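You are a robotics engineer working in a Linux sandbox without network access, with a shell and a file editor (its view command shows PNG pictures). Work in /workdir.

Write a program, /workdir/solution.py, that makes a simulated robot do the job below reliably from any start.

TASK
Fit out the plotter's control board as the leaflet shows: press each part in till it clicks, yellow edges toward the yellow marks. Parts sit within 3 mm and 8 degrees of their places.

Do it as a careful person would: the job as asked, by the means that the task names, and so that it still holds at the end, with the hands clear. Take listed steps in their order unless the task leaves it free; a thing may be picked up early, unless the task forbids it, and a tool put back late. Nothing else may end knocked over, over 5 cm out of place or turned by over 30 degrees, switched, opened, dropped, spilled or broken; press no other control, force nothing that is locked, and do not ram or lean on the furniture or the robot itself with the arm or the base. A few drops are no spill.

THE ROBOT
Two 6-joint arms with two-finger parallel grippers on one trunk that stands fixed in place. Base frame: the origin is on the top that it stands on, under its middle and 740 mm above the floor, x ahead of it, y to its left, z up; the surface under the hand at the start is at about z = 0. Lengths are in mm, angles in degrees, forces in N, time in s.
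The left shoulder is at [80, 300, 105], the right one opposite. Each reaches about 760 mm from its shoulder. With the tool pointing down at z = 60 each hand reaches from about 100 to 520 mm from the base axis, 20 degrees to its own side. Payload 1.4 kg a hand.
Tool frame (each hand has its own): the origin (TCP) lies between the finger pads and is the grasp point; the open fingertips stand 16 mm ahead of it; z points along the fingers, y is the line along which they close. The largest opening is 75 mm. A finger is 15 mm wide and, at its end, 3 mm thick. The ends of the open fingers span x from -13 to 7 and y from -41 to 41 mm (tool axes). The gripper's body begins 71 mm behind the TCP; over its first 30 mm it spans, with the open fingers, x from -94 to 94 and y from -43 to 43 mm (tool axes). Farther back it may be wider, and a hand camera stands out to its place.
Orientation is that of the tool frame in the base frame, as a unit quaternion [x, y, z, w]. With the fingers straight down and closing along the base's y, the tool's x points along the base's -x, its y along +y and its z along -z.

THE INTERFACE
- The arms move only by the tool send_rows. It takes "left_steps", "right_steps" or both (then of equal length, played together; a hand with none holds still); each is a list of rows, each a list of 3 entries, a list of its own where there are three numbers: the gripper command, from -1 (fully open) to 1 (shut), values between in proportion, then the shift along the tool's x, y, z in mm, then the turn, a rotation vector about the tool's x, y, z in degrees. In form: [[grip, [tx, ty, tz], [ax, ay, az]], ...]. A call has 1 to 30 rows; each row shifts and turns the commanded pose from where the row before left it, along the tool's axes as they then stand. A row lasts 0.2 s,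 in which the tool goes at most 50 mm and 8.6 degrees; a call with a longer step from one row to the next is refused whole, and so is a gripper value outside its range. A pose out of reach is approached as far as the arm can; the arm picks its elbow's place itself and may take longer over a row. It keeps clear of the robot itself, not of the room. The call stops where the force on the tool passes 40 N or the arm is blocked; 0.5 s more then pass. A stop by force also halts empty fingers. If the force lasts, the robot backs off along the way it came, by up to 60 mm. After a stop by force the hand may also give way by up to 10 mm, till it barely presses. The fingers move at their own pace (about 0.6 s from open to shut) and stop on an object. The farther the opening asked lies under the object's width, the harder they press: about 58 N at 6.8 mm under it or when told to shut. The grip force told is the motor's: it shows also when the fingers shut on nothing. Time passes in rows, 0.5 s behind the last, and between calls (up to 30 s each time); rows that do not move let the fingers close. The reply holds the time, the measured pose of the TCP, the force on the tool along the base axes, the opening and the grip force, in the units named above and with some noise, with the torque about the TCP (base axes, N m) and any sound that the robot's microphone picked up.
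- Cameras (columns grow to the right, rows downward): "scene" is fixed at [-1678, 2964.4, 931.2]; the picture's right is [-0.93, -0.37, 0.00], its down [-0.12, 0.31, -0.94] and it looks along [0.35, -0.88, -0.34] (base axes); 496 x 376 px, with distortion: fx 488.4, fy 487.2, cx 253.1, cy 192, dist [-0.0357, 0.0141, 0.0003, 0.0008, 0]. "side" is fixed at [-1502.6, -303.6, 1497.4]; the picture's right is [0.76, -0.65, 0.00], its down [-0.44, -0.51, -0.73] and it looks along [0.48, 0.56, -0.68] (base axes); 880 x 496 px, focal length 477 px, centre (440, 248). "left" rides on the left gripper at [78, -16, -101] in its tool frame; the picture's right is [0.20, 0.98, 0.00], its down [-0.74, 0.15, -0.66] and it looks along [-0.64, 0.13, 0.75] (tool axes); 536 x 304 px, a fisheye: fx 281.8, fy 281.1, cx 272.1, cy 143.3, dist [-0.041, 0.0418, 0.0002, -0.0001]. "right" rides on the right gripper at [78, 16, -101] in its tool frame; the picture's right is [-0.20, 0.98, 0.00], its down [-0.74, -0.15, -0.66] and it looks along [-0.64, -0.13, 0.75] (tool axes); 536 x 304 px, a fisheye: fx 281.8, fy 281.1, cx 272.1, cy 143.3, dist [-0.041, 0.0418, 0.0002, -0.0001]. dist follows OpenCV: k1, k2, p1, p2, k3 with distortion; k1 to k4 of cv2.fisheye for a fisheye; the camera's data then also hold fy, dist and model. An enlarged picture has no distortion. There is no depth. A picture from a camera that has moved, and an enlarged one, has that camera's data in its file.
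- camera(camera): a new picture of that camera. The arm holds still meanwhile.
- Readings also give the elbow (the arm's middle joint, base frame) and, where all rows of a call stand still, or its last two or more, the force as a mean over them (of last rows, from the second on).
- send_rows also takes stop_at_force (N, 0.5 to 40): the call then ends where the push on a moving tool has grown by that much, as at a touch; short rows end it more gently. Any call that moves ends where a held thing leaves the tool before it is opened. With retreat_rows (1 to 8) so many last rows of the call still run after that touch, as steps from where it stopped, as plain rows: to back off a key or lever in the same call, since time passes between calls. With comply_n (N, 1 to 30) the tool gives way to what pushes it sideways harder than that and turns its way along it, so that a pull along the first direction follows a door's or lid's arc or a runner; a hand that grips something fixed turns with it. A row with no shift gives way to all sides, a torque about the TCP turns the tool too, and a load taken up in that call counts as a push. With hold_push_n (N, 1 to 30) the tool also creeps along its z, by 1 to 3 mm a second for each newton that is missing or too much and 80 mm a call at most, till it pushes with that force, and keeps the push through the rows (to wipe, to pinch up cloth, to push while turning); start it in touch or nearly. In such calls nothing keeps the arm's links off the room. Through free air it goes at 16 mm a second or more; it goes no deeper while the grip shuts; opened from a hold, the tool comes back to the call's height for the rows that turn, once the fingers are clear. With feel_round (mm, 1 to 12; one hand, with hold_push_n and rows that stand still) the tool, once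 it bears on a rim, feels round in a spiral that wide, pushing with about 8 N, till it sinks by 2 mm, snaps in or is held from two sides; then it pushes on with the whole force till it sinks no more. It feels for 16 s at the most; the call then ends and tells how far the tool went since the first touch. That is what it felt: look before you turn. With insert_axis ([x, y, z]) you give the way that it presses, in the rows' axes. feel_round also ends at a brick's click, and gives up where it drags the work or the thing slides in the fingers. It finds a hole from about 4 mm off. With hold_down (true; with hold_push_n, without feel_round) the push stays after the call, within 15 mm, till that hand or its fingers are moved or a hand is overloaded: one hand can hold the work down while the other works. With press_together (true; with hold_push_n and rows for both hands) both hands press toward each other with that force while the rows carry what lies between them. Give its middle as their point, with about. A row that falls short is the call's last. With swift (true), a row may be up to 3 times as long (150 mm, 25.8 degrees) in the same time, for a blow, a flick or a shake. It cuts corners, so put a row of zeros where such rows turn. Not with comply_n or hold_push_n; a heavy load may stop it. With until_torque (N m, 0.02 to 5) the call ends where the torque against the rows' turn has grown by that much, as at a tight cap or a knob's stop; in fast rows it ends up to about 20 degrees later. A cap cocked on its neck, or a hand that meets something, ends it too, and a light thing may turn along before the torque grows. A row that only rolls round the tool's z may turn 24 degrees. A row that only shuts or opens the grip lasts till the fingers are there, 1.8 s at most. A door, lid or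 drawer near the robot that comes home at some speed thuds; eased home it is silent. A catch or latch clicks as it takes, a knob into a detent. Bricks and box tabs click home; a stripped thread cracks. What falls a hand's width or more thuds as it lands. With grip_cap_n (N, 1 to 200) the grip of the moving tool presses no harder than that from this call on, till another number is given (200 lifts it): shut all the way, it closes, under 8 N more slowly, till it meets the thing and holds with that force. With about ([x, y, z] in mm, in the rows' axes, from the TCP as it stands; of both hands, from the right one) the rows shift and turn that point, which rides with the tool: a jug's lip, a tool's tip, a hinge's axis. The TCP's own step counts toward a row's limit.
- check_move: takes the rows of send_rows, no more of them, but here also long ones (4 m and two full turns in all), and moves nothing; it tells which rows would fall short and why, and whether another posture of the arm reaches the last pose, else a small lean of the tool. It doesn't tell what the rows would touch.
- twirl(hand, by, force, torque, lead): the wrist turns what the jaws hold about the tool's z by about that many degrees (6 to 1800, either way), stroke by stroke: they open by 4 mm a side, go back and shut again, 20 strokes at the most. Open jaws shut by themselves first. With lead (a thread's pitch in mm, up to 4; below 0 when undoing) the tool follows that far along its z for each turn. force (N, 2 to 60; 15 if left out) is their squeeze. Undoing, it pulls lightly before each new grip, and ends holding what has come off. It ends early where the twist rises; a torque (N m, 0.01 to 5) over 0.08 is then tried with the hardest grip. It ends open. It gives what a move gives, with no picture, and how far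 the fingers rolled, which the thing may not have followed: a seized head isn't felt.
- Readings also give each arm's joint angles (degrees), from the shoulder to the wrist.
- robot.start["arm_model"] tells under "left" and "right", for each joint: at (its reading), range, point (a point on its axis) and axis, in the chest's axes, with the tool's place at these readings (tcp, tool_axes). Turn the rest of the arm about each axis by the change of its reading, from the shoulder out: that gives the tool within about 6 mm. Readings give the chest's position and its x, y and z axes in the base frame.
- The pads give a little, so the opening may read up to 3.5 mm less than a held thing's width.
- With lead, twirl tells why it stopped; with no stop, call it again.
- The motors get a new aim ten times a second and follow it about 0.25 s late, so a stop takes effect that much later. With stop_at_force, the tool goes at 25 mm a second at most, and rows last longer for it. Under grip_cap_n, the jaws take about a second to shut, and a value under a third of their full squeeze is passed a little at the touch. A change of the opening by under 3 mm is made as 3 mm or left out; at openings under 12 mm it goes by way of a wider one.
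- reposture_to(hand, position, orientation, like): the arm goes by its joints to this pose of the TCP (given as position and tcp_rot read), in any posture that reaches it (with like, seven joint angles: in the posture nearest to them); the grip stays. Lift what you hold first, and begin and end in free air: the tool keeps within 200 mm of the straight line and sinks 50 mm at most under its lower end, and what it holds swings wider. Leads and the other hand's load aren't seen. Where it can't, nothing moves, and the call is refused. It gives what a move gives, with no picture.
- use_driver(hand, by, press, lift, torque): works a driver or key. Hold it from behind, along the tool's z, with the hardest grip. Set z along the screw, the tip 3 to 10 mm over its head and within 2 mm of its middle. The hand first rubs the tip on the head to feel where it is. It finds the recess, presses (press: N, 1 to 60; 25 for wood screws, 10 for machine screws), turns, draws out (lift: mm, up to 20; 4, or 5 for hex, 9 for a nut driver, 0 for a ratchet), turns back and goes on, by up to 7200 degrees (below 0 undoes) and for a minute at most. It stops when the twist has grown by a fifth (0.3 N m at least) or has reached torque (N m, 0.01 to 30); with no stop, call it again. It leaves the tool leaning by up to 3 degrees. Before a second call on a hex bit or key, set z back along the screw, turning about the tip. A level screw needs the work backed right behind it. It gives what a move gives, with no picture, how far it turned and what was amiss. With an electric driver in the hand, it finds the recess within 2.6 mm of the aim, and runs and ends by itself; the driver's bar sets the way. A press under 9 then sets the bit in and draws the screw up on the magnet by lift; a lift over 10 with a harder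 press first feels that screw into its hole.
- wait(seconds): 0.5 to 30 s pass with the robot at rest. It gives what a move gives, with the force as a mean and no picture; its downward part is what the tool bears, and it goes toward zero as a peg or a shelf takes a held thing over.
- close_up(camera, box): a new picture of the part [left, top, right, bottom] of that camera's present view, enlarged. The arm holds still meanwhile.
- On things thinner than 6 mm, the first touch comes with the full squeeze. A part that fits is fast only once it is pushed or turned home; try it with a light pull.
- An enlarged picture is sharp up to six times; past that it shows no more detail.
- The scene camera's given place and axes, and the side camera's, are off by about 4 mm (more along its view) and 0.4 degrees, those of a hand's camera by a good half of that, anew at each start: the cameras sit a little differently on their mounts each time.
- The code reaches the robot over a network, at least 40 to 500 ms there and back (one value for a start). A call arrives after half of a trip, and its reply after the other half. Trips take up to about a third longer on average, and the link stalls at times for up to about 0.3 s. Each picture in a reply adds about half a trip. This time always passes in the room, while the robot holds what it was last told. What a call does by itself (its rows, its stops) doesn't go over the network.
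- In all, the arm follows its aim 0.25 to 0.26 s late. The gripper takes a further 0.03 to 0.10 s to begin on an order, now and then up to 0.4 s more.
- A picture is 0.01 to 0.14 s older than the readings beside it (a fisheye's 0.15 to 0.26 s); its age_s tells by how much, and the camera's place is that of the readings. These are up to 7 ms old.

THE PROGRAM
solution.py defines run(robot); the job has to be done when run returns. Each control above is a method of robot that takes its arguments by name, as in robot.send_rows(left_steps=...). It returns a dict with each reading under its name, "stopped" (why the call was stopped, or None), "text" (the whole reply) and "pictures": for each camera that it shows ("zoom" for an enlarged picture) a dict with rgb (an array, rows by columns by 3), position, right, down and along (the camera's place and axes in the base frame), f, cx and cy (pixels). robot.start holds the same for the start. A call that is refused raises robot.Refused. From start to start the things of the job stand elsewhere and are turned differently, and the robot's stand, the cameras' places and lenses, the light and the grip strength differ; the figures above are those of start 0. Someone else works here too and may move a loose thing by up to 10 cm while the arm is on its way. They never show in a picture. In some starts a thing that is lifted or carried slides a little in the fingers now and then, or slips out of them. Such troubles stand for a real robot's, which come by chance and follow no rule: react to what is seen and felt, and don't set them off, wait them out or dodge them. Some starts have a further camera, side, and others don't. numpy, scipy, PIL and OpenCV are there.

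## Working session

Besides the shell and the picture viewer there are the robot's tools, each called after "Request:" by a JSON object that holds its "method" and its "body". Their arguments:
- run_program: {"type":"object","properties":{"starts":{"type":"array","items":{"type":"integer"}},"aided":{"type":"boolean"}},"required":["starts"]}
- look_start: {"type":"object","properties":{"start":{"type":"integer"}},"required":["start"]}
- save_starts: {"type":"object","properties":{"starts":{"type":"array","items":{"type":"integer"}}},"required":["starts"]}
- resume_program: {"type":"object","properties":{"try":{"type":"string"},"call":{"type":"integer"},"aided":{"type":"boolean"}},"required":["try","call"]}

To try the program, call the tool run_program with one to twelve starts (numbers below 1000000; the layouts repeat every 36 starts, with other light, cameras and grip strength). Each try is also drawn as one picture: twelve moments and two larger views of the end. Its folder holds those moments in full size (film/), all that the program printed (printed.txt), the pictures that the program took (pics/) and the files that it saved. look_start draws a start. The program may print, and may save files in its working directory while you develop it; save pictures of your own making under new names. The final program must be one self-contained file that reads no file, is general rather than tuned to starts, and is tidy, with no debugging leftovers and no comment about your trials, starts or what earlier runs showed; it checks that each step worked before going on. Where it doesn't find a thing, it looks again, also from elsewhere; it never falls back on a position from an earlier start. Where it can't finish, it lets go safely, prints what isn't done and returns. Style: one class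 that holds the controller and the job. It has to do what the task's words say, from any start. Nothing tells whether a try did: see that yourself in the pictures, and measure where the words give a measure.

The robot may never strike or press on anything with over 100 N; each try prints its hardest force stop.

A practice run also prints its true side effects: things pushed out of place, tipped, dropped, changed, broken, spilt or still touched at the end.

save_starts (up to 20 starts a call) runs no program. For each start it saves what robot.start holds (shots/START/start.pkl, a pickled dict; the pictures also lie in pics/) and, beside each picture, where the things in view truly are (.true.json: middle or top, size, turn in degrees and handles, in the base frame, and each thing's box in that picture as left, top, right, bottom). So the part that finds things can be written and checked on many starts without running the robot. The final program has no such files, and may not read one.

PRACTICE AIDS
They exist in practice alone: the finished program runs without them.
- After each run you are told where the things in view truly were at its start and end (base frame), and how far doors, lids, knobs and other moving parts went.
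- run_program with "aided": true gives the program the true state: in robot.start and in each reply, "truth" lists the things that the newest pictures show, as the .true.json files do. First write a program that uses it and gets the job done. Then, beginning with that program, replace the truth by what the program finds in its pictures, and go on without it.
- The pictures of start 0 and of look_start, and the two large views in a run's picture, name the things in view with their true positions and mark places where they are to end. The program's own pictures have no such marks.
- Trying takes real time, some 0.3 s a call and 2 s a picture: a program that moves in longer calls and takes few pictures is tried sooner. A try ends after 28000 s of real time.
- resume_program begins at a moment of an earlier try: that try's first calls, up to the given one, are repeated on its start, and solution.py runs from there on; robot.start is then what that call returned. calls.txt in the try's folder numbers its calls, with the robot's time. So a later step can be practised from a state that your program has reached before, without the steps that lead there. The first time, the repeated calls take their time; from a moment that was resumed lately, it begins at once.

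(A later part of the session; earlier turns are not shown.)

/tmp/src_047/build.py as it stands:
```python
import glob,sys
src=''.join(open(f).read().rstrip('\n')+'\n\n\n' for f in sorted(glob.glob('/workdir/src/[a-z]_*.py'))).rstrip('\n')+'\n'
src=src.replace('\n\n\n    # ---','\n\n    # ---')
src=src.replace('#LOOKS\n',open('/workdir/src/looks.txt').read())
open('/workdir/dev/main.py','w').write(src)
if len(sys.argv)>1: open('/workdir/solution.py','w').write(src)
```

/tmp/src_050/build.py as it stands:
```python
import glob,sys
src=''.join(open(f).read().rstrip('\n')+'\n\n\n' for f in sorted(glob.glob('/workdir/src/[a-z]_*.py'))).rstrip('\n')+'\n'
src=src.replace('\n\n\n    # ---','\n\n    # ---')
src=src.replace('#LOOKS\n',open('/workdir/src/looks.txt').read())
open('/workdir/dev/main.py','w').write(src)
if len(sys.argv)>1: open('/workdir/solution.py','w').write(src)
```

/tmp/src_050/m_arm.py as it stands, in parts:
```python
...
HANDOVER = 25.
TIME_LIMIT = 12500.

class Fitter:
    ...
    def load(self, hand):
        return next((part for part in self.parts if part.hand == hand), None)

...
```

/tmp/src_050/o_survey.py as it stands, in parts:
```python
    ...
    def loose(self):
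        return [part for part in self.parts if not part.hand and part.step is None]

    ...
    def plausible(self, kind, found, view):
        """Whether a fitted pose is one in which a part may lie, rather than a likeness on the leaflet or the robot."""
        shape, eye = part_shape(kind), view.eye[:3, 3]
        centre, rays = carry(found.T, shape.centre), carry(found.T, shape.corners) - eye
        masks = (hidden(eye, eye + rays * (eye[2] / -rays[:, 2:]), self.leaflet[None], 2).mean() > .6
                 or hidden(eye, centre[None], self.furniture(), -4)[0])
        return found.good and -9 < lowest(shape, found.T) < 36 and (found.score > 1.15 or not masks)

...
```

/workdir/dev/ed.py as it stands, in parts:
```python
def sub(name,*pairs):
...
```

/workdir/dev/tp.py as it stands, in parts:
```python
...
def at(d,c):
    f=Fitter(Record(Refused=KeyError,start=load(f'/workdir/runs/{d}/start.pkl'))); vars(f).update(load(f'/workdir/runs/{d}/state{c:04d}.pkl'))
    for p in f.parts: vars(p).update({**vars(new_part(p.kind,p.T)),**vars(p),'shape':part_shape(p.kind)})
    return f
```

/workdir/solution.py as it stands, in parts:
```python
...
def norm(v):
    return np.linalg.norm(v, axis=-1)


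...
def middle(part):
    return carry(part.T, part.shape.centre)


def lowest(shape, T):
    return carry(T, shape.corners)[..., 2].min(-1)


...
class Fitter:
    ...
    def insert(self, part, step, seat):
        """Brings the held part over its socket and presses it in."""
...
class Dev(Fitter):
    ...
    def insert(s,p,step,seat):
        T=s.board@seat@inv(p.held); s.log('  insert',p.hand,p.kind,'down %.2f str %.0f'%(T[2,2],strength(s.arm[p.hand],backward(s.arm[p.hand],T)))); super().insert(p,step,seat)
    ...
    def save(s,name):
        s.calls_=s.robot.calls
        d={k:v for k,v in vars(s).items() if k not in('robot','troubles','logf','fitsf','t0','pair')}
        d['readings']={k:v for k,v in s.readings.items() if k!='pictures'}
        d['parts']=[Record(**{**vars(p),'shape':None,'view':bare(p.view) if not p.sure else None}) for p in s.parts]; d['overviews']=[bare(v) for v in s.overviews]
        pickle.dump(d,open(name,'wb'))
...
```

Request:
{"method": "run_program", "body": {"starts": [185,172,164,165,166,167,170,173,174,175,176,179], "aided": false}}

```text
start 185: the program ran to its end; ended at 5269 s after 1738 calls; force stops 0; side effects: none; picture: runs/051_start185/film.png
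truly, at the start (base frame, mm): controller module middle [395.0, 66.0, 19.0], turned 166.0 degrees; stepper driver module middle [454.0, -83.0, 13.0], turned 42.0 degrees; stepper driver module middle [488.0, -67.0, 13.0], turned -80.0 degrees; purple fuse middle [487.0, -93.0, 2.0], turned 160.0 degrees; relay middle [426.0, -236.0, 8.0], turned -165.0 degrees; motor plug middle [348.0, -316.0, 7.0], turned -133.0 degrees; motor plug middle [353.0, -168.0, 21.0], turned -120.0 degrees; motor plug middle [310.0, -592.0, 7.0], turned 154.0 degrees; power plug middle [496.0, -265.0, 6.0], turned 42.0 degrees; menu knob middle [491.0, -413.0, 9.0], turned 157.0 degrees; parts holder middle [315.0, -440.0, 8.0], turned -90.0 degrees; parts holder middle [377.0, 128.0, 8.0], turned -61.0 degrees; leaflet middle [638.0, -139.0, 133.0], turned -85.0 degrees
truly, at the end (base frame, mm): controller module middle [283.0, -104.0, 30.0], turned -90.0 degrees; display module middle [285.0, -182.0, 29.0], turned -90.0 degrees; stepper driver module middle [331.0, -90.0, 33.0], turned -90.0 degrees; stepper driver module middle [331.0, -135.0, 33.0], turned -90.0 degrees; stepper driver module middle [331.0, -180.0, 33.0], turned -91.0 degrees; purple fuse middle [331.0, -220.0, 30.0], turned 90.0 degrees; relay middle [331.0, -260.0, 36.0], turned -89.0 degrees; motor plug middle [377.0, -135.0, 31.0], turned -90.0 degrees; motor plug middle [377.0, -180.0, 31.0], turned -90.0 degrees; motor plug middle [377.0, -90.0, 31.0], turned -90.0 degrees; power plug middle [377.0, -236.0, 31.0], turned -90.0 degrees; menu knob middle [283.0, -250.0, 35.0], turned 140.0 degrees; parts holder middle [315.0, -440.0, 8.0], turned -90.0 degrees; parts holder middle [376.0, 127.0, 8.0],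 turned -59.0 degrees

start 172: the program ran to its end; ended at 1191 s after 512 calls; force stops 0; side effects: none; picture: runs/051_start172/film.png
truly, at the start (base frame, mm): stepper driver module middle [375.0, 22.0, 13.0], turned 86.0 degrees; relay middle [346.0, -194.0, 8.0], turned -64.0 degrees; motor plug middle [270.0, -217.0, 7.0], turned -65.0 degrees; motor plug middle [348.0, -131.0, 7.0], turned -148.0 degrees; motor plug middle [320.0, -247.0, 7.0], turned -139.0 degrees; power plug middle [282.0, -332.0, 9.0], turned 0.0 degrees; leaflet middle [525.0, -191.0, 133.0], turned -89.0 degrees; parts holder middle [248.0, 225.0, 8.0], turned -97.0 degrees; parts holder middle [215.0, -340.0, 8.0], turned -90.0 degrees
truly, at the end (base frame, mm): controller module middle [183.0, -4.0, 30.0], turned -90.0 degrees; display module middle [-21.0, -308.0, 8.0], turned 61.0 degrees; stepper driver module middle [237.0, 94.0, 7.0], turned 1.0 degrees; stepper driver module middle [192.0, 56.0, 12.0], turned 0.0 degrees; purple fuse middle [135.0, 177.0, 2.0], turned 37.0 degrees; power plug middle [282.0, -332.0, 9.0], turned 0.0 degrees; menu knob middle [113.0, -231.0, 9.0], turned -23.0 degrees; parts holder middle [215.0, -340.0, 8.0], turned -90.0 degrees; parts holder middle [248.0, 225.0, 8.0], turned -97.0 degrees
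Stopped: the display is out of reach
Not done: step 2, the display.
Not done: step 3, the stepper.
Not done: step 4, the stepper.
Not done: step 5, the stepper.
Not done: step 6, the fuse.
Not done: step 7, the relay.
Not done: step 8, the motor plug.
Not done: step 9, the motor plug.
Not done: step 10, the motor plug.
Not done: step 11, the power plug.
Not done: step 12, the knob.

start 164: the program ran to its end; ended at 3643 s after 2046 calls; force stops 0; side effects: none; picture: runs/051_start164/film.png
truly, at the start (base frame, mm): controller module middle [287.0, 176.0, 14.0], turned 103.0 degrees; display module middle [721.0, -185.0, 8.0], turned 104.0 degrees; stepper driver module middle [386.0, 6.0, 13.0], turned -117.0 degrees; stepper driver module middle [272.0, 15.0, 10.0], turned 110.0 degrees; relay middle [375.0, -321.0, 8.0], turned 120.0 degrees; motor plug middle [350.0, -421.0, 7.0], turned -176.0 degrees; motor plug middle [583.0, -131.0, 7.0], turned 24.0 degrees; motor plug middle [526.0, -87.0, 7.0], turned -136.0 degrees; power plug middle [504.0, -24.0, 6.0], turned 65.0 degrees; menu knob middle [424.0, 56.0, 9.0], turned 110.0 degrees; parts holder middle [534.0, -301.0, 8.0], turned -45.0 degrees; parts holder middle [192.0, 169.0, 8.0], turned -25.0 degrees; leaflet middle [519.0, 180.0, 133.0], turned -39.0 degrees
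truly, at the end (base frame, mm): display module middle [330.0, -139.0, 29.0], turned -45.0 degrees; stepper driver module middle [298.0, -42.0, 33.0], turned -45.0 degrees; stepper driver module middle [361.0, -105.0, 33.0], turned -45.0 degrees; purple fuse middle [390.0, -134.0, 30.0], turned 135.0 degrees; relay middle [418.0, -162.0, 36.0], turned -45.0 degrees; motor plug middle [330.0, -9.0, 31.0], turned -45.0 degrees; motor plug middle [394.0, -73.0, 31.0], turned -45.0 degrees; motor plug middle [362.0, -41.0, 31.0], turned -45.0 degrees; power plug middle [433.0, -112.0, 31.0], turned -45.0 degrees; menu knob middle [377.0, -189.0, 35.0], turned 165.0 degrees; parts holder middle [191.0, 167.0, 8.0], turned -26.0 degrees; leaflet middle [524.0, 187.0, 133.0], turned -40.0 degrees; parts holder middle [534.0, -301.0, 8.0], turned -45.0 degrees

start 165: the program ran to its end; ended at 5502 s after 3584 calls; force stops 0; side effects: none; picture: runs/051_start165/film.png
truly, at the start (base frame, mm): controller module middle [329.0, 279.0, 9.0], turned 12.0 degrees; display module middle [398.0, 80.0, 8.0], turned -5.0 degrees; stepper driver module middle [444.0, 355.0, 13.0], turned 15.0 degrees; purple fuse middle [289.0, 206.0, 2.0], turned -86.0 degrees; relay middle [393.0, -20.0, 8.0], turned 162.0 degrees; motor plug middle [211.0, -376.0, 7.0], turned 166.0 degrees; motor plug middle [388.0, -179.0, 7.0], turned 129.0 degrees; menu knob middle [378.0, -243.0, 9.0], turned 173.0 degrees; parts holder middle [265.0, -240.0, 8.0], turned -90.0 degrees; parts holder middle [219.0, 344.0, 8.0], turned -83.0 degrees; leaflet middle [566.0, -103.0, 133.0], turned -80.0 degrees
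truly, at the end (base frame, mm): controller module middle [233.0, 96.0, 30.0], turned -90.0 degrees; display module middle [235.0, 18.0, 29.0], turned -90.0 degrees; stepper driver module middle [247.0, -7.0, 23.0], turned -157.0 degrees; stepper driver module middle [281.0, 65.0, 33.0], turned -90.0 degrees; stepper driver module middle [281.0, 20.0, 33.0], turned -90.0 degrees; purple fuse middle [281.0, -20.0, 30.0], turned -90.0 degrees; relay middle [281.0, -60.0, 36.0], turned -90.0 degrees; motor plug middle [327.0, 65.0, 31.0], turned -90.0 degrees; motor plug middle [327.0, 110.0, 31.0], turned -90.0 degrees; motor plug middle [327.0, 20.0, 31.0], turned -90.0 degrees; power plug middle [327.0, -36.0, 31.0], turned -90.0 degrees; menu knob middle [233.0, -50.0, 35.0], turned 38.0 degrees; parts holder middle [219.0, 344.0, 8.0], turned -83.0 degrees; parts holder middle [265.0, -240.0, 8.0], turned -90.0 degrees

start 166: the program ran to its end; ended at 1750 s after 1194 calls; force stops 0; side effects: none; picture: runs/051_start166/film.png
truly, at the start (base frame, mm): controller module middle [499.0, -17.0, 9.0], turned -50.0 degrees; display module middle [440.0, -449.0, 8.0], turned 156.0 degrees; stepper driver module middle [402.0, 167.0, 13.0], turned -141.0 degrees; stepper driver module middle [473.0, 53.0, 13.0], turned -42.0 degrees; stepper driver module middle [443.0, 297.0, 13.0], turned -5.0 degrees; relay middle [444.0, -99.0, 8.0], turned -79.0 degrees; motor plug middle [215.0, -192.0, 7.0], turned 16.0 degrees; motor plug middle [171.0, -54.0, 7.0], turned 53.0 degrees; menu knob middle [489.0, -183.0, 9.0], turned 33.0 degrees; parts holder middle [315.0, -290.0, 8.0], turned -90.0 degrees; parts holder middle [210.0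, 265.0, 8.0], turned -82.0 degrees; leaflet middle [650.0, -100.0, 133.0], turned -92.0 degrees
truly, at the end (base frame, mm): controller module middle [283.0, 46.0, 30.0], turned -90.0 degrees; display module middle [285.0, -32.0, 29.0], turned -90.0 degrees; stepper driver module middle [331.0, 15.0, 33.0], turned -90.0 degrees; stepper driver module middle [331.0, -30.0, 33.0], turned -90.0 degrees; stepper driver module middle [331.0, 60.0, 33.0], turned -90.0 degrees; purple fuse middle [331.0, -70.0, 30.0], turned 90.0 degrees; relay middle [331.0, -110.0, 36.0], turned -89.0 degrees; motor plug middle [377.0, -30.0, 31.0], turned -90.0 degrees; motor plug middle [377.0, 60.0, 31.0], turned -90.0 degrees; motor plug middle [377.0, 15.0, 31.0], turned -91.0 degrees; power plug middle [377.0, -86.0, 31.0], turned -90.0 degrees; menu knob middle [283.0, -100.0, 35.0], turned 115.0 degrees; parts holder middle [210.0, 262.0, 8.0], turned -82.0 degrees; parts holder middle [315.0, -290.0, 8.0], turned -90.0 degrees

start 167: the program ran to its end; ended at 3330 s after 1313 calls; force stops 0; side effects: none; picture: runs/051_start167/film.png
truly, at the start (base frame, mm): controller module middle [404.0, -75.0, 20.0], turned -41.0 degrees; display module middle [181.0, -1.0, 8.0], turned 28.0 degrees; stepper driver module middle [386.0, 264.0, 13.0], turned 175.0 degrees; stepper driver module middle [462.0, 124.0, 13.0], turned -148.0 degrees; stepper driver module middle [476.0, 76.0, 13.0], turned 11.0 degrees; relay middle [331.0, -178.0, 9.0], turned -95.0 degrees; motor plug middle [271.0, -59.0, 21.0], turned 110.0 degrees; motor plug middle [257.0, -255.0, 12.0], turned 178.0 degrees; motor plug middle [457.0, -286.0, 7.0], turned 9.0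 degrees; power plug middle [458.0, -4.0, 6.0], turned -34.0 degrees; menu knob middle [122.0, -66.0, 9.0], turned -78.0 degrees; parts holder middle [315.0, 250.0, 8.0], turned -90.0 degrees; parts holder middle [264.0, -301.0, 8.0], turned -93.0 degrees; leaflet middle [662.0, -66.0, 133.0], turned -92.0 degrees
truly, at the end (base frame, mm): controller module middle [283.0, 46.0, 30.0], turned -90.0 degrees; display module middle [285.0, -32.0, 29.0], turned -90.0 degrees; stepper driver module middle [331.0, 15.0, 33.0], turned -90.0 degrees; stepper driver module middle [331.0, -30.0, 33.0], turned -90.0 degrees; purple fuse middle [331.0, -70.0, 30.0], turned -90.0 degrees; relay middle [331.0, -110.0, 36.0], turned -90.0 degrees; motor plug middle [377.0, 15.0, 31.0], turned -90.0 degrees; motor plug middle [377.0, -30.0, 31.0], turned -90.0 degrees; motor plug middle [377.0, 60.0, 31.0], turned -90.0 degrees; power plug middle [377.0, -86.0, 31.0], turned -90.0 degrees; menu knob middle [283.0, -100.0, 35.0], turned 25.0 degrees; parts holder middle [264.0, -301.0, 8.0], turned -93.0 degrees; parts holder middle [315.0, 250.0, 8.0], turned -90.0 degrees

start 170: the program ran to its end; ended at 4761 s after 1355 calls; force stops 3, the hardest at 40 N; side effects: none; picture: runs/051_start170/film.png
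truly, at the start (base frame, mm): display module middle [507.0, -127.0, 8.0], turned 35.0 degrees; stepper driver module middle [438.0, 226.0, 13.0], turned -151.0 degrees; stepper driver module middle [332.0, 246.0, 9.0], turned -85.0 degrees; purple fuse middle [300.0, 431.0, 8.0], turned -92.0 degrees; relay middle [166.0, 116.0, 8.0], turned -134.0 degrees; motor plug middle [333.0, 198.0, 7.0], turned 45.0 degrees; motor plug middle [402.0, -362.0, 7.0], turned 111.0 degrees; motor plug middle [470.0, 74.0, 7.0], turned -73.0 degrees; power plug middle [433.0, 11.0, 6.0], turned 145.0 degrees; parts holder middle [362.0, 348.0, 8.0], turned -89.0 degrees; parts holder middle [315.0, -240.0, 8.0], turned -90.0 degrees; leaflet middle [652.0, 20.0, 133.0], turned -88.0 degrees
truly, at the end (base frame, mm): controller module middle [283.0, 96.0, 30.0], turned -90.0 degrees; display module middle [285.0, 18.0, 29.0], turned -90.0 degrees; stepper driver module middle [331.0, 65.0, 33.0], turned -90.0 degrees; stepper driver module middle [331.0, 20.0, 33.0], turned -90.0 degrees; stepper driver module middle [331.0, 110.0, 33.0], turned -90.0 degrees; purple fuse middle [331.0, -20.0, 30.0], turned -90.0 degrees; relay middle [331.0, -60.0, 36.0], turned -89.0 degrees; motor plug middle [377.0, 65.0, 31.0], turned -90.0 degrees; motor plug middle [377.0, 110.0, 31.0], turned -90.0 degrees; motor plug middle [377.0, 20.0, 31.0], turned -90.0 degrees; power plug middle [377.0, -36.0, 31.0], turned -89.0 degrees; menu knob middle [283.0, -50.0, 35.0], turned -76.0 degrees; parts holder middle [362.0, 349.0, 8.0], turned -89.0 degrees; parts holder middle [315.0, -240.0, 8.0], turned -90.0 degrees

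start 173: the program ran to its end; ended at 1498 s after 1105 calls; force stops 0; side effects: none; picture: runs/051_start173/film.png
truly, at the start (base frame, mm): controller module middle [183.0, 149.0, 9.0], turned 150.0 degrees; display module middle [379.0, -128.0, 11.0], turned -23.0 degrees; stepper driver module middle [529.0, 138.0, 13.0], turned 38.0 degrees; stepper driver module middle [415.0, 409.0, 7.0], turned -56.0 degrees; stepper driver module middle [250.0, 317.0, 13.0], turned 76.0 degrees; purple fuse middle [472.0, 181.0, 2.0], turned -5.0 degrees; relay middle [478.0, -90.0, 8.0], turned 42.0 degrees; motor plug middle [436.0, -41.0, 7.0], turned -4.0 degrees; motor plug middle [180.0, 26.0, 7.0], turned -46.0 degrees; power plug middle [298.0, -86.0, 6.0], turned -80.0 degrees; menu knob middle [460.0, 69.0, 9.0], turned 166.0 degrees; parts holder middle [337.0, 346.0, 8.0], turned -92.0 degrees; parts holder middle [317.0, -216.0, 8.0], turned -91.0 degrees; leaflet middle [653.0, 178.0, 133.0], turned -93.0 degrees
truly, at the end (base frame, mm): controller module middle [283.0, 146.0, 30.0], turned -90.0 degrees; display module middle [285.0, 68.0, 29.0], turned -90.0 degrees; stepper driver module middle [331.0, 115.0, 33.0], turned -90.0 degrees; stepper driver module middle [331.0, 70.0, 33.0], turned -90.0 degrees; stepper driver module middle [331.0, 160.0, 33.0], turned -90.0 degrees; purple fuse middle [331.0, 30.0, 30.0], turned 90.0 degrees; relay middle [331.0, -10.0, 36.0], turned -90.0 degrees; power plug middle [377.0, 14.0, 31.0], turned -90.0 degrees; menu knob middle [283.0, 0.0, 35.0], turned 156.0 degrees; parts holder middle [337.0, 346.0, 8.0], turned -92.0 degrees; parts holder middle [317.0, -216.0, 8.0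], turned -91.0 degrees

start 174: the program ran to its end; ended at 2354 s after 1358 calls; force stops 0; side effects: none; picture: runs/051_start174/film.png
truly, at the start (base frame, mm): controller module middle [458.0, 231.0, 9.0], turned -8.0 degrees; stepper driver module middle [448.0, 91.0, 13.0], turned -74.0 degrees; purple fuse middle [301.0, 205.0, 7.0], turned 12.0 degrees; relay middle [192.0, -404.0, 8.0], turned -129.0 degrees; motor plug middle [321.0, -314.0, 12.0], turned 167.0 degrees; motor plug middle [276.0, -206.0, 8.0], turned 179.0 degrees; motor plug middle [445.0, -232.0, 7.0], turned 154.0 degrees; power plug middle [436.0, -286.0, 6.0], turned -101.0 degrees; menu knob middle [444.0, -153.0, 9.0], turned 27.0 degrees; parts holder middle [320.0, -328.0, 8.0], turned -90.0 degrees; parts holder middle [300.0, 180.0, 8.0], turned -88.0 degrees; leaflet middle [605.0, -42.0, 133.0], turned -96.0 degrees
truly, at the end (base frame, mm): controller module middle [283.0, -4.0, 30.0], turned -90.0 degrees; display module middle [285.0, -82.0, 29.0], turned -90.0 degrees; stepper driver module middle [331.0, -80.0, 33.0], turned -90.0 degrees; stepper driver module middle [331.0, -35.0, 33.0], turned -91.0 degrees; stepper driver module middle [331.0, 10.0, 33.0], turned -90.0 degrees; purple fuse middle [331.0, -120.0, 30.0], turned -90.0 degrees; relay middle [331.0, -160.0, 36.0], turned -90.0 degrees; motor plug middle [377.0, -80.0, 31.0], turned -89.0 degrees; motor plug middle [377.0, -35.0, 31.0], turned -91.0 degrees; motor plug middle [377.0, 10.0, 32.0], turned -90.0 degrees; power plug middle [377.0, -136.0, 31.0], turned -90.0 degrees; menu knob middle [283.0, -150.0, 35.0], turned -132.0 degrees; parts holder middle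 [320.0, -328.0, 8.0], turned -90.0 degrees; parts holder middle [301.0, 179.0, 8.0], turned -88.0 degrees

start 175: the program ran to its end; ended at 3166 s after 1416 calls; force stops 0; side effects: none; picture: runs/051_start175/film.png
truly, at the start (base frame, mm): display module middle [435.0, 2.0, 8.0], turned -163.0 degrees; stepper driver module middle [443.0, 565.0, 13.0], turned -48.0 degrees; stepper driver module middle [338.0, 365.0, 11.0], turned 28.0 degrees; purple fuse middle [427.0, 413.0, 2.0], turned -113.0 degrees; relay middle [133.0, 209.0, 8.0], turned 54.0 degrees; motor plug middle [366.0, 193.0, 21.0], turned 8.0 degrees; motor plug middle [359.0, -121.0, 12.0], turned 163.0 degrees; motor plug middle [443.0, -148.0, 7.0], turned 60.0 degrees; menu knob middle [359.0, 70.0, 9.0], turned 127.0 degrees; leaflet middle [610.0, 310.0, 133.0], turned -103.0 degrees; parts holder middle [315.0, 500.0, 8.0], turned -90.0 degrees; parts holder middle [303.0, -60.0, 8.0], turned -91.0 degrees
truly, at the end (base frame, mm): controller module middle [283.0, 296.0, 30.0], turned -90.0 degrees; display module middle [285.0, 218.0, 29.0], turned -90.0 degrees; stepper driver module middle [331.0, 220.0, 33.0], turned -90.0 degrees; stepper driver module middle [331.0, 310.0, 33.0], turned -90.0 degrees; stepper driver module middle [331.0, 265.0, 33.0], turned -90.0 degrees; purple fuse middle [331.0, 180.0, 30.0], turned -90.0 degrees; relay middle [331.0, 140.0, 36.0], turned -89.0 degrees; motor plug middle [377.0, 220.0, 31.0], turned -90.0 degrees; motor plug middle [377.0, 310.0, 31.0], turned -90.0 degrees; motor plug middle [377.0, 265.0, 31.0], turned -90.0 degrees; power plug middle [377.0, 164.0, 31.0], turned -90.0 degrees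; menu knob middle [283.0, 150.0, 35.0], turned 132.0 degrees; parts holder middle [315.0, 500.0, 8.0], turned -90.0 degrees; parts holder middle [302.0, -60.0, 8.0], turned -92.0 degrees

start 176: the program ran to its end; ended at 1613 s after 1188 calls; force stops 0; side effects: none; picture: runs/051_start176/film.png
truly, at the start (base frame, mm): controller module middle [158.0, 86.0, 9.0], turned 47.0 degrees; display module middle [364.0, -320.0, 12.0], turned -8.0 degrees; stepper driver module middle [428.0, 311.0, 13.0], turned -140.0 degrees; stepper driver module middle [271.0, 347.0, 12.0], turned 0.0 degrees; purple fuse middle [321.0, 159.0, 7.0], turned -54.0 degrees; relay middle [194.0, -34.0, 8.0], turned -50.0 degrees; motor plug middle [321.0, -403.0, 7.0], turned -84.0 degrees; power plug middle [426.0, -145.0, 6.0], turned 73.0 degrees; menu knob middle [471.0, -309.0, 9.0], turned -96.0 degrees; parts holder middle [315.0, -240.0, 8.0], turned -90.0 degrees; parts holder middle [257.0, 337.0, 8.0], turned -93.0 degrees; leaflet middle [610.0, -46.0, 133.0], turned -73.0 degrees
truly, at the end (base frame, mm): controller module middle [283.0, 96.0, 30.0], turned -90.0 degrees; display module middle [285.0, 18.0, 29.0], turned -90.0 degrees; stepper driver module middle [331.0, 65.0, 33.0], turned -90.0 degrees; stepper driver module middle [331.0, 20.0, 33.0], turned -90.0 degrees; stepper driver module middle [331.0, 110.0, 33.0], turned -90.0 degrees; purple fuse middle [331.0, -20.0, 30.0], turned -90.0 degrees; relay middle [331.0, -60.0, 36.0], turned -90.0 degrees; motor plug middle [377.0, 65.0, 31.0], turned -90.0 degrees; motor plug middle [377.0, 20.0, 31.0], turned -90.0 degrees; power plug middle [377.0, -36.0, 31.0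], turned -90.0 degrees; menu knob middle [283.0, -50.0, 35.0], turned -43.0 degrees; parts holder middle [257.0, 337.0, 8.0], turned -93.0 degrees; parts holder middle [315.0, -240.0, 8.0], turned -90.0 degrees

start 179: the program ran to its end; ended at 8028 s after 1861 calls; force stops 1, the hardest at 40 N; side effects: none; picture: runs/051_start179/film.png
truly, at the start (base frame, mm): display module middle [342.0, -364.0, 11.0], turned 31.0 degrees; stepper driver module middle [440.0, -200.0, 13.0], turned 159.0 degrees; stepper driver module middle [489.0, 153.0, 13.0], turned -6.0 degrees; stepper driver module middle [438.0, 93.0, 13.0], turned -48.0 degrees; purple fuse middle [374.0, 228.0, 2.0], turned 132.0 degrees; relay middle [417.0, -278.0, 11.0], turned 0.0 degrees; motor plug middle [230.0, -544.0, 7.0], turned 90.0 degrees; power plug middle [326.0, -152.0, 21.0], turned -137.0 degrees; menu knob middle [424.0, -322.0, 9.0], turned 106.0 degrees; parts holder middle [358.0, -459.0, 8.0], turned -91.0 degrees; parts holder middle [315.0, 100.0, 8.0], turned -90.0 degrees; leaflet middle [596.0, -107.0, 133.0], turned -87.0 degrees
truly, at the end (base frame, mm): controller module middle [283.0, -104.0, 30.0], turned -90.0 degrees; display module middle [285.0, -182.0, 29.0], turned -90.0 degrees; stepper driver module middle [331.0, -180.0, 33.0], turned -90.0 degrees; stepper driver module middle [331.0, -135.0, 33.0], turned -90.0 degrees; stepper driver module middle [331.0, -90.0, 33.0], turned -90.0 degrees; purple fuse middle [331.0, -220.0, 30.0], turned 90.0 degrees; relay middle [331.0, -260.0, 36.0], turned -90.0 degrees; motor plug middle [377.0, -180.0, 31.0], turned -90.0 degrees; motor plug middle [377.0, -135.0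, 31.0], turned -90.0 degrees; power plug middle [377.0, -236.0, 31.0], turned -90.0 degrees; menu knob middle [283.0, -250.0, 35.0], turned -40.0 degrees; parts holder middle [358.0, -459.0, 8.0], turned -91.0 degrees; parts holder middle [315.0, 100.0, 8.0], turned -90.0 degrees
```

```bash
cd /workdir; for d in runs/051_start*; do echo "${d: -3}: sb $(grep -c SETBACK $d/log.txt) left $(grep -c 'left the fingers' $d/log.txt) $(grep DONE $d/log.txt | tail -1 | cut -c1-70) $(grep -h 'END cpu' $d/log.txt | cut -d']' -f2) snap $(grep -c 'heard: snap' $d/log.txt) pop $(grep -c 'heard: pop' $d/log.txt) thud $(grep -c 'heard.*thud' $d/log.txt)"; done; grep "SETBACK\|heard\|confirm\|  take \|shove \|insert \|searched\|  ease" runs/051_start165/log.txt | cut -c1-150 | awk 'NR<=75'
```

```text
164: sb 10 left 0 [3643 c2046 v371] DONE [0, 1, 2, 3, 4, 5, 6, 7, 8, 9, 10, 11]  END cpu 309 real 3337 mem 411 snap 12 pop 0 thud 0
165: sb 13 left 1 [5502 c3584 v608] DONE [0, 1, 2, 3, 4, 5, 6, 7, 8, 9, 10, 11]  END cpu 366 real 5412 mem 416 snap 12 pop 1 thud 1
166: sb 8 left 1 [1750 c1194 v264] DONE [0, 1, 2, 3, 4, 5, 6, 7, 8, 9, 10, 11]  END cpu 186 real 1809 mem 351 snap 12 pop 0 thud 0
167: sb 4 left 0 [3330 c1313 v255] DONE [0, 1, 2, 3, 4, 5, 6, 7, 8, 9, 10, 11]  END cpu 168 real 2530 mem 249 snap 12 pop 0 thud 0
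170: sb 0 left 0 [4761 c1355 v244] DONE [0, 1, 2, 3, 4, 5, 6, 7, 8, 9, 10, 11]  END cpu 158 real 3489 mem 248 snap 12 pop 0 thud 0
172: sb 12 left 0 [1191 c512 v206] DONE [0]  END cpu 232 real 1278 mem 346 snap 1 pop 0 thud 0
173: sb 2 left 0 [1498 c1105 v234] DONE [0, 1, 2, 3, 4, 5, 6, 7, 8, 9, 10, 11]  END cpu 143 real 1630 mem 251 snap 12 pop 0 thud 0
174: sb 5 left 0 [2354 c1358 v317] DONE [0, 1, 2, 3, 4, 5, 6, 7, 8, 9, 10, 11]  END cpu 179 real 2279 mem 348 snap 12 pop 0 thud 0
175: sb 0 left 0 [3166 c1416 v281] DONE [0, 1, 2, 3, 4, 5, 6, 7, 8, 9, 10, 11]  END cpu 189 real 2485 mem 261 snap 12 pop 0 thud 0
176: sb 1 left 0 [1613 c1188 v256] DONE [0, 1, 2, 3, 4, 5, 6, 7, 8, 9, 10, 11]  END cpu 180 real 1735 mem 338 snap 12 pop 0 thud 0
179: sb 6 left 0 [8028 c1861 v297] DONE [0, 1, 2, 3, 4, 5, 6, 7, 8, 9, 10, 11]  END cpu 201 real 5124 mem 257 snap 12 pop 0 thud 0
185: sb 5 left 0 [5269 c1738 v289] DONE [0, 1, 2, 3, 4, 5, 6, 7, 8, 9, 10, 11]  END cpu 186 real 3900 mem 257 snap 12 pop 0 thud 0
[332 c134 v57] searched; missing {} holders [0, 1]
[332 c134 v57]   take left controller [327 288   8] up[ 0. -0.  1.] low -0.8 y2.5 | - w 11.9 cost 16 down -1.00
[364 c153 v60]   insert left controller down -1.00 str 35
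[393 c173 v67]   >> heard: snap
[407 c182 v68]   confirm 0 True fit 0.81 col 0.77 yel 101 sh 1.00 n398 -
[407 c182 v68]   take left display [401  88   9] up[0. 0. 1.] low 0.6 y2.5 | - w 36.3 cost 22 down -0.97
[432 c195 v71]   insert left display down -0.97 str 32
[565 c290 v84]   confirm None False fit 0.85 col 0.43 yel 143 sh 0.96 n380 -
[565 c290 v84]   SETBACK Setback('the display does not sit in its socket') ['advance', 'deliver', 'insert', 'insert', 'confirm', 'confirm']
[565 c290 v84]   take left display [235  22  32] up[0.  0.1 1. ] low 22.0 y2.5 | - w 36.3 cost 13 down -0.99
[594 c310 v87]   insert left display down -1.00 str 35
[890 c522 v120]   SETBACK Setback('the display does not go in') ['advance', 'deliver', 'insert', 'insert']
[890 c522 v120]   insert left display down -1.00 str 35
[1224 c758 v153]   SETBACK Setback('the display does not go in') ['advance', 'deliver', 'insert', 'insert']
[1224 c758 v153]   insert left display down -1.00 str 35
[1697 c1090 v190]   SETBACK Setback('the display does not go in') ['advance', 'deliver', 'insert', 'insert']
[1791 c1150 v200]   insert left display down -0.97 str 32
[2134 c1401 v231]   SETBACK Setback('the display does not go in') ['advance', 'deliver', 'insert', 'insert']
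[2156 c1413 v233]   take left display [388 276   8] up[-0.  0.  1.] low -0.6 y2.5 | - w 36.3 cost 15 down -1.00
[2178 c1428 v236]   insert left display down -1.00 str 35
[2398 c1586 v267]   SETBACK Setback('the display does not go in') ['advance', 'deliver', 'insert', 'insert']
[2398 c1586 v267]   insert left display down -1.00 str 35
[2738 c1828 v300]   SETBACK Setback('the display does not go in') ['advance', 'deliver', 'insert', 'insert']
[2738 c1828 v300]   insert left display down -1.00 str 35
[3044 c2046 v337]   SETBACK Setback('the display does not go in') ['advance', 'deliver', 'insert', 'insert']
[3139 c2105 v347]   insert left display down -1.00 str 35
[3762 c2523 v374]   SETBACK Setback('the display does not go in') ['advance', 'deliver', 'insert', 'insert']
[3790 c2540 v376]   shove 1 display [360 268   8] up[-0.  0.  1.] low -0.6 y2.5 | -
[3834 c2563 v379]   take left display [377 246   8] up[-0.  0.  1.] low -0.0 y2.5 | - w 36.3 cost 15 down -1.00
[3855 c2577 v382]   insert left display down -1.00 str 35
[3916 c2621 v395]   >> heard: snap
[3930 c2630 v396]   confirm 1 True fit 0.86 col 0.92 yel 145 sh 1.00 n494 -
[3930 c2630 v396]   take left stepper [444 366  12] up[ 0. -0. -1.] low -0.7 y2.5 | - w 20.5 cost 50 down -0.97
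[3998 c2676 v404]   insert right stepper down -0.87 str 27
[4068 c2731 v419]   confirm None False fit 0.80 col 0.50 yel 60 sh 0.88 n420 -
[4068 c2731 v419]   SETBACK Setback('the stepper does not sit in its socket') ['advance', 'deliver', 'insert', 'insert', 'confirm', 'confirm']
[4068 c2731 v419]   take left stepper [282 115  36] up[0. 0. 1.] low 23.7 y2.5 | - w 12.1 cost 11 down -0.97
[4097 c2749 v422]   insert left stepper down -0.97 str 35
[4118 c2763 v427]   >> heard: snap
[4125 c2769 v428]   confirm 2 True fit 0.84 col 0.11 yel 56 sh 0.98 n613 -
[4125 c2769 v428]   take left stepper [186 300  23] up[-0.6 -0.  -0.8] low 8.6 y1.2 | - w 20.5 cost 58 down -0.83
[4139 c2774 v429]   SETBACK Setback('the part is not where it was') ['advance', 'fetch', 'take', 'take', 'track', 'track']
[4297 c2835 v455] searched; missing {} holders [0, 1]
[4297 c2835 v455]   take left stepper [281 117  41] up[0.1 0.  1. ] low 27.8 y2.5 | - w 12.1 cost 18 down -1.00
[4324 c2853 v457]   >> heard: pop
[4326 c2854 v458]   insert left stepper down -1.00 str 35
[4349 c2870 v463]   >> heard: snap
[4364 c2879 v464]   confirm 3 True fit 0.90 col 0.02 yel 51 sh 0.99 n637 -
[4364 c2879 v464]   shove 1 stepper [149 294  12] up[ 1.  -0.2  0.1] low 1.4 y2.5 | -
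[4401 c2898 v467]   take left stepper [163 251  10] up[1.  0.  0.3] low 0.5 y2.5 | - w 13.6 cost 92 down -1.00
[4507 c2968 v480]   insert left stepper down -0.97 str 35
[4537 c2988 v485]   >> heard: snap
[4552 c2997 v486]   confirm 4 True fit 0.82 col 0.06 yel 50 sh 0.96 n570 -
[4552 c2997 v486]   take left fuse [288 212   3] up[-0.  1.  0.] low 0.5 y1.0 | - w 18.2 cost 83 down -1.00
[4610 c3035 v494]   insert right fuse down -0.95 str 35
[4643 c3059 v499]   >> heard: snap
[4651 c3065 v500]   confirm 5 True fit 0.83 col 0.33 yel 0 sh 0.99 n131 -
[4651 c3065 v500]   take right relay [395 -13   8] up[ 1.  0. -0.] low -0.5 y2.5 | - w 22.2 cost 53 down -0.96
[4716 c3106 v508]   insert left relay down -0.96 str 35
[4773 c3146 v513]   >> heard: snap
[4781 c3152 v514]   confirm 6 True fit 0.75 col -0.21 yel 63 sh 1.00 n247 -
[4781 c3152 v514]   take right motor plug [ 394 -173    8] up[-0.  1. -0.] low 1.5 y2.5 | - w 22.2 cost 52 down -0.87
[4851 c3195 v522]   insert left motor plug down -0.96 str 35
[4873 c3211 v527]   >> heard: snap
[4881 c3217 v528]   confirm 7 True fit 0.83 col 0.75 yel 47 sh 0.94 n320 -
[4881 c3217 v528]   take right motor plug [ 219 -371    8] up[-0.  1. -0.] low 1.4 y2.5 | - w 22.2 cost 52 down -0.97
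[4955 c3264 v536]   insert left motor plug down -0.96 str 35
[4980 c3282 v541]   >> heard: snap
[4988 c3288 v542]   confirm 8 True fit 0.79 col 0.77 yel 71 sh 0.94 n321 -
[4988 c3288 v542]   take right motor plug [ 117 -164    7] up[-0.  1. -0.] low 0.5 y2.5 | - w 22.2 cost 71 down -0.97
[5062 c3334 v550]   insert left motor plug down -0.97 str 35
[5110 c3368 v557]   >> heard: snap
[5118 c3374 v558]   confirm 9 True fit 0.85 col 0.81 yel 73 sh 0.93 n294 -
[5118 c3374 v558]   take right power plug [114  83   8] up[ 1.  0. -0.] low 1.7 y2.5 | - w 13.3 cost 72 down -0.96
[5192 c3423 v565]   >> heard: thud | stopped in row 16 (left hand): the held thing left the tool
```

```bash
cd /workdir/dev; python3 - <<'E'
from ed import sub
sub('o_survey.py',
'''"""Whether a fitted pose is one in which a part may lie, rather than a likeness on the leaflet or the robot."""''',
'''"""Whether a fitted pose is one in which a loose part may lie, rather than a seated one or a likeness on the leaflet or robot."""''',
"""        return found.good and -9 < lowest(shape, found.T) < 36 and (found.score > 1.15 or not masks)""",
"""        seated = any(part.step is not None and part.kind == kind and norm(middle(part) - centre) < 22 for part in self.parts)
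        return found.good and not seated and -9 < lowest(shape, found.T) < 36 and (found.score > 1.15 or not masks)""")
sub('m_arm.py', "TIME_LIMIT = 12500.", "TIME_LIMIT = 22000.")
E
cd ..; python3 src/build.py x; grep -n "^TIME_LIMIT\|open(\|pickle\|^class \|^def run" solution.py; python3 - <<'E'
import sys; sys.path.insert(0,'/workdir/dev')
from tp import *
import solution
d='051_start165'; s=[x for x in sorted(glob.glob(f'/workdir/runs/{d}/state*.pkl')) if int(x[-8:-4])<=2835][-1]; f=at(d,int(s[-8:-4]))
v=load(f'/workdir/runs/{d}/view455.pkl')
for p in f.loose(): print(p.kind,middle(p).round(),f.plausible(p.kind,Record(T=p.T,good=True,score=1.3),v))
E
grep "examine.*stepper \[2[6-9]" runs/051_start165/log.txt | cut -c1-140 | tail -3
```

```text
1292:class Setback(Exception):
1310:TIME_LIMIT = 22000.
1313:class Fitter:
2563:def run(robot):
motor plug [ 117. -164.    7.] True
motor plug [ 394. -173.    8.] True
relay [395. -13.   8.] True
fuse [288. 212.   3.] True
power plug [114.  83.   8.] True
knob [ 384. -235.   10.] True
stepper [149. 294.  12.] True
motor plug [ 219. -371.    8.] True
stepper [281. 117.  41.] False
[4207 c2798 v439] examine [274. 140.  30.] ['stepper'] best 0.79 stepper [284 132  38] up[-0.9 -0.1  0.4] low 26.7 y0.4 | -
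[4292 c2833 v454] examine [268. 143.  30.] ['stepper'] best 0.73 stepper [273 125  42] up[-0.2  0.1  1. ] low 28.0 y1.0 | -
```

Request:
{"method": "run_program", "body": {"starts": [209,196,180], "aided": false}}

```text
start 209: the program ran to its end; ended at 1419 s after 1004 calls; force stops 0; side effects: none; picture: runs/052_start209/film.png
truly, at the start (base frame, mm): controller module middle [183.0, 149.0, 9.0], turned 150.0 degrees; display module middle [379.0, -128.0, 11.0], turned -23.0 degrees; stepper driver module middle [529.0, 138.0, 13.0], turned 38.0 degrees; stepper driver module middle [415.0, 409.0, 7.0], turned -56.0 degrees; stepper driver module middle [250.0, 317.0, 13.0], turned 76.0 degrees; purple fuse middle [472.0, 181.0, 2.0], turned -5.0 degrees; relay middle [478.0, -90.0, 8.0], turned 42.0 degrees; motor plug middle [436.0, -41.0, 7.0], turned -4.0 degrees; motor plug middle [180.0, 26.0, 7.0], turned -46.0 degrees; power plug middle [298.0, -86.0, 6.0], turned -80.0 degrees; menu knob middle [460.0, 69.0, 9.0], turned 166.0 degrees; parts holder middle [337.0, 346.0, 8.0], turned -92.0 degrees; parts holder middle [317.0, -216.0, 8.0], turned -91.0 degrees; leaflet middle [653.0, 178.0, 133.0], turned -93.0 degrees
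truly, at the end (base frame, mm): controller module middle [283.0, 146.0, 30.0], turned -90.0 degrees; display module middle [285.0, 68.0, 29.0], turned -90.0 degrees; stepper driver module middle [331.0, 115.0, 33.0], turned -90.0 degrees; purple fuse middle [331.0, 30.0, 30.0], turned -90.0 degrees; relay middle [331.0, -10.0, 36.0], turned -92.0 degrees; motor plug middle [377.0, 70.0, 31.0], turned -90.0 degrees; motor plug middle [377.0, 115.0, 31.0], turned -90.0 degrees; motor plug middle [377.0, 160.0, 31.0], turned -90.0 degrees; power plug middle [377.0, 14.0, 31.0], turned -90.0 degrees; menu knob middle [283.0, 0.0, 35.0], turned 141.0 degrees; parts holder middle [337.0, 346.0, 8.0], turned -91.0 degrees; parts holder middle [317.0, -216.0, 8.0], turned -91.0 degrees

start 196: the program ran to its end; ended at 1455 s after 1027 calls; force stops 0; side effects: none; picture: runs/052_start196/film.png
truly, at the start (base frame, mm): display module middle [463.0, -147.0, 8.0], turned 114.0 degrees; stepper driver module middle [440.0, 21.0, 13.0], turned 64.0 degrees; relay middle [424.0, -69.0, 8.0], turned 152.0 degrees; motor plug middle [336.0, -155.0, 8.0], turned -31.0 degrees; power plug middle [332.0, -430.0, 6.0], turned -178.0 degrees; menu knob middle [417.0, -246.0, 9.0], turned -168.0 degrees; parts holder middle [265.0, -290.0, 8.0], turned -90.0 degrees; parts holder middle [265.0, 250.0, 8.0], turned -90.0 degrees; leaflet middle [603.0, -44.0, 133.0], turned -88.0 degrees
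truly, at the end (base frame, mm): controller module middle [233.0, 46.0, 30.0], turned -90.0 degrees; display module middle [235.0, -32.0, 29.0], turned -90.0 degrees; stepper driver module middle [281.0, 60.0, 33.0], turned -90.0 degrees; stepper driver module middle [281.0, 15.0, 33.0], turned -90.0 degrees; stepper driver module middle [281.0, -30.0, 33.0], turned -90.0 degrees; purple fuse middle [281.0, -70.0, 30.0], turned -90.0 degrees; relay middle [281.0, -110.0, 36.0], turned -90.0 degrees; motor plug middle [327.0, 15.0, 31.0], turned -90.0 degrees; motor plug middle [327.0, -30.0, 31.0], turned -90.0 degrees; motor plug middle [327.0, 60.0, 31.0], turned -90.0 degrees; power plug middle [327.0, -86.0, 31.0], turned -91.0 degrees; menu knob middle [233.0, -100.0, 35.0], turned 69.0 degrees; parts holder middle [265.0, -290.0, 8.0], turned -90.0 degrees; parts holder middle [265.0, 250.0, 8.0], turned -90.0 degrees

start 180: the program ran to its end; ended at 1999 s after 1100 calls; force stops 0; side effects: none; picture: runs/052_start180/film.png
truly, at the start (base frame, mm): controller module middle [492.0, 237.0, 9.0], turned 74.0 degrees; display module middle [405.0, 40.0, 19.0], turned -113.0 degrees; stepper driver module middle [389.0, 356.0, 12.0], turned -61.0 degrees; stepper driver module middle [440.0, 201.0, 13.0], turned 96.0 degrees; purple fuse middle [273.0, 173.0, 2.0], turned -68.0 degrees; relay middle [482.0, -123.0, 8.0], turned 90.0 degrees; motor plug middle [363.0, -248.0, 12.0], turned 179.0 degrees; motor plug middle [505.0, -215.0, 7.0], turned -147.0 degrees; motor plug middle [224.0, -257.0, 7.0], turned 29.0 degrees; parts holder middle [341.0, 334.0, 8.0], turned -96.0 degrees; parts holder middle [334.0, -214.0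, 8.0], turned -92.0 degrees; leaflet middle [658.0, 79.0, 133.0], turned -91.0 degrees
truly, at the end (base frame, mm): controller module middle [283.0, 96.0, 30.0], turned -90.0 degrees; display module middle [285.0, 18.0, 29.0], turned -90.0 degrees; purple fuse middle [331.0, -20.0, 30.0], turned -90.0 degrees; relay middle [331.0, -60.0, 36.0], turned -91.0 degrees; motor plug middle [377.0, 20.0, 31.0], turned -90.0 degrees; motor plug middle [377.0, 110.0, 31.0], turned -90.0 degrees; power plug middle [377.0, -36.0, 31.0], turned -90.0 degrees; menu knob middle [283.0, -50.0, 35.0], turned 69.0 degrees; parts holder middle [341.0, 334.0, 8.0], turned -96.0 degrees; parts holder middle [334.0, -214.0, 8.0], turned -92.0 degrees
```

```bash
cd /workdir; python3 - <<'E'
from PIL import Image, ImageDraw
import glob,os
runs=['052_start209','052_start180','051_start167','051_start173','051_start176','051_start179']
S=285; W=Image.new('RGB',(7*S,6*S))
for r,d in enumerate(runs):
    f=sorted(glob.glob(f'runs/{d}/pics/*zoom.png'), key=lambda p:int(os.path.basename(p).split('_')[0]))
    for c,k in enumerate((-44,-30,-28,-26,-16,-13,-2)):
        im=Image.open(f[k]).convert('RGB').resize((S,S)); ImageDraw.Draw(im).text((3,3),d[-3:]+str(k),fill='yellow'); W.paste(im,(c*S,r*S))
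W.save('/tmp/a.png')
E
cat runs/052_start*/printed.txt | head; cmp solution.py runs/052_start209/solution.py && echo same
```

```text
same
```

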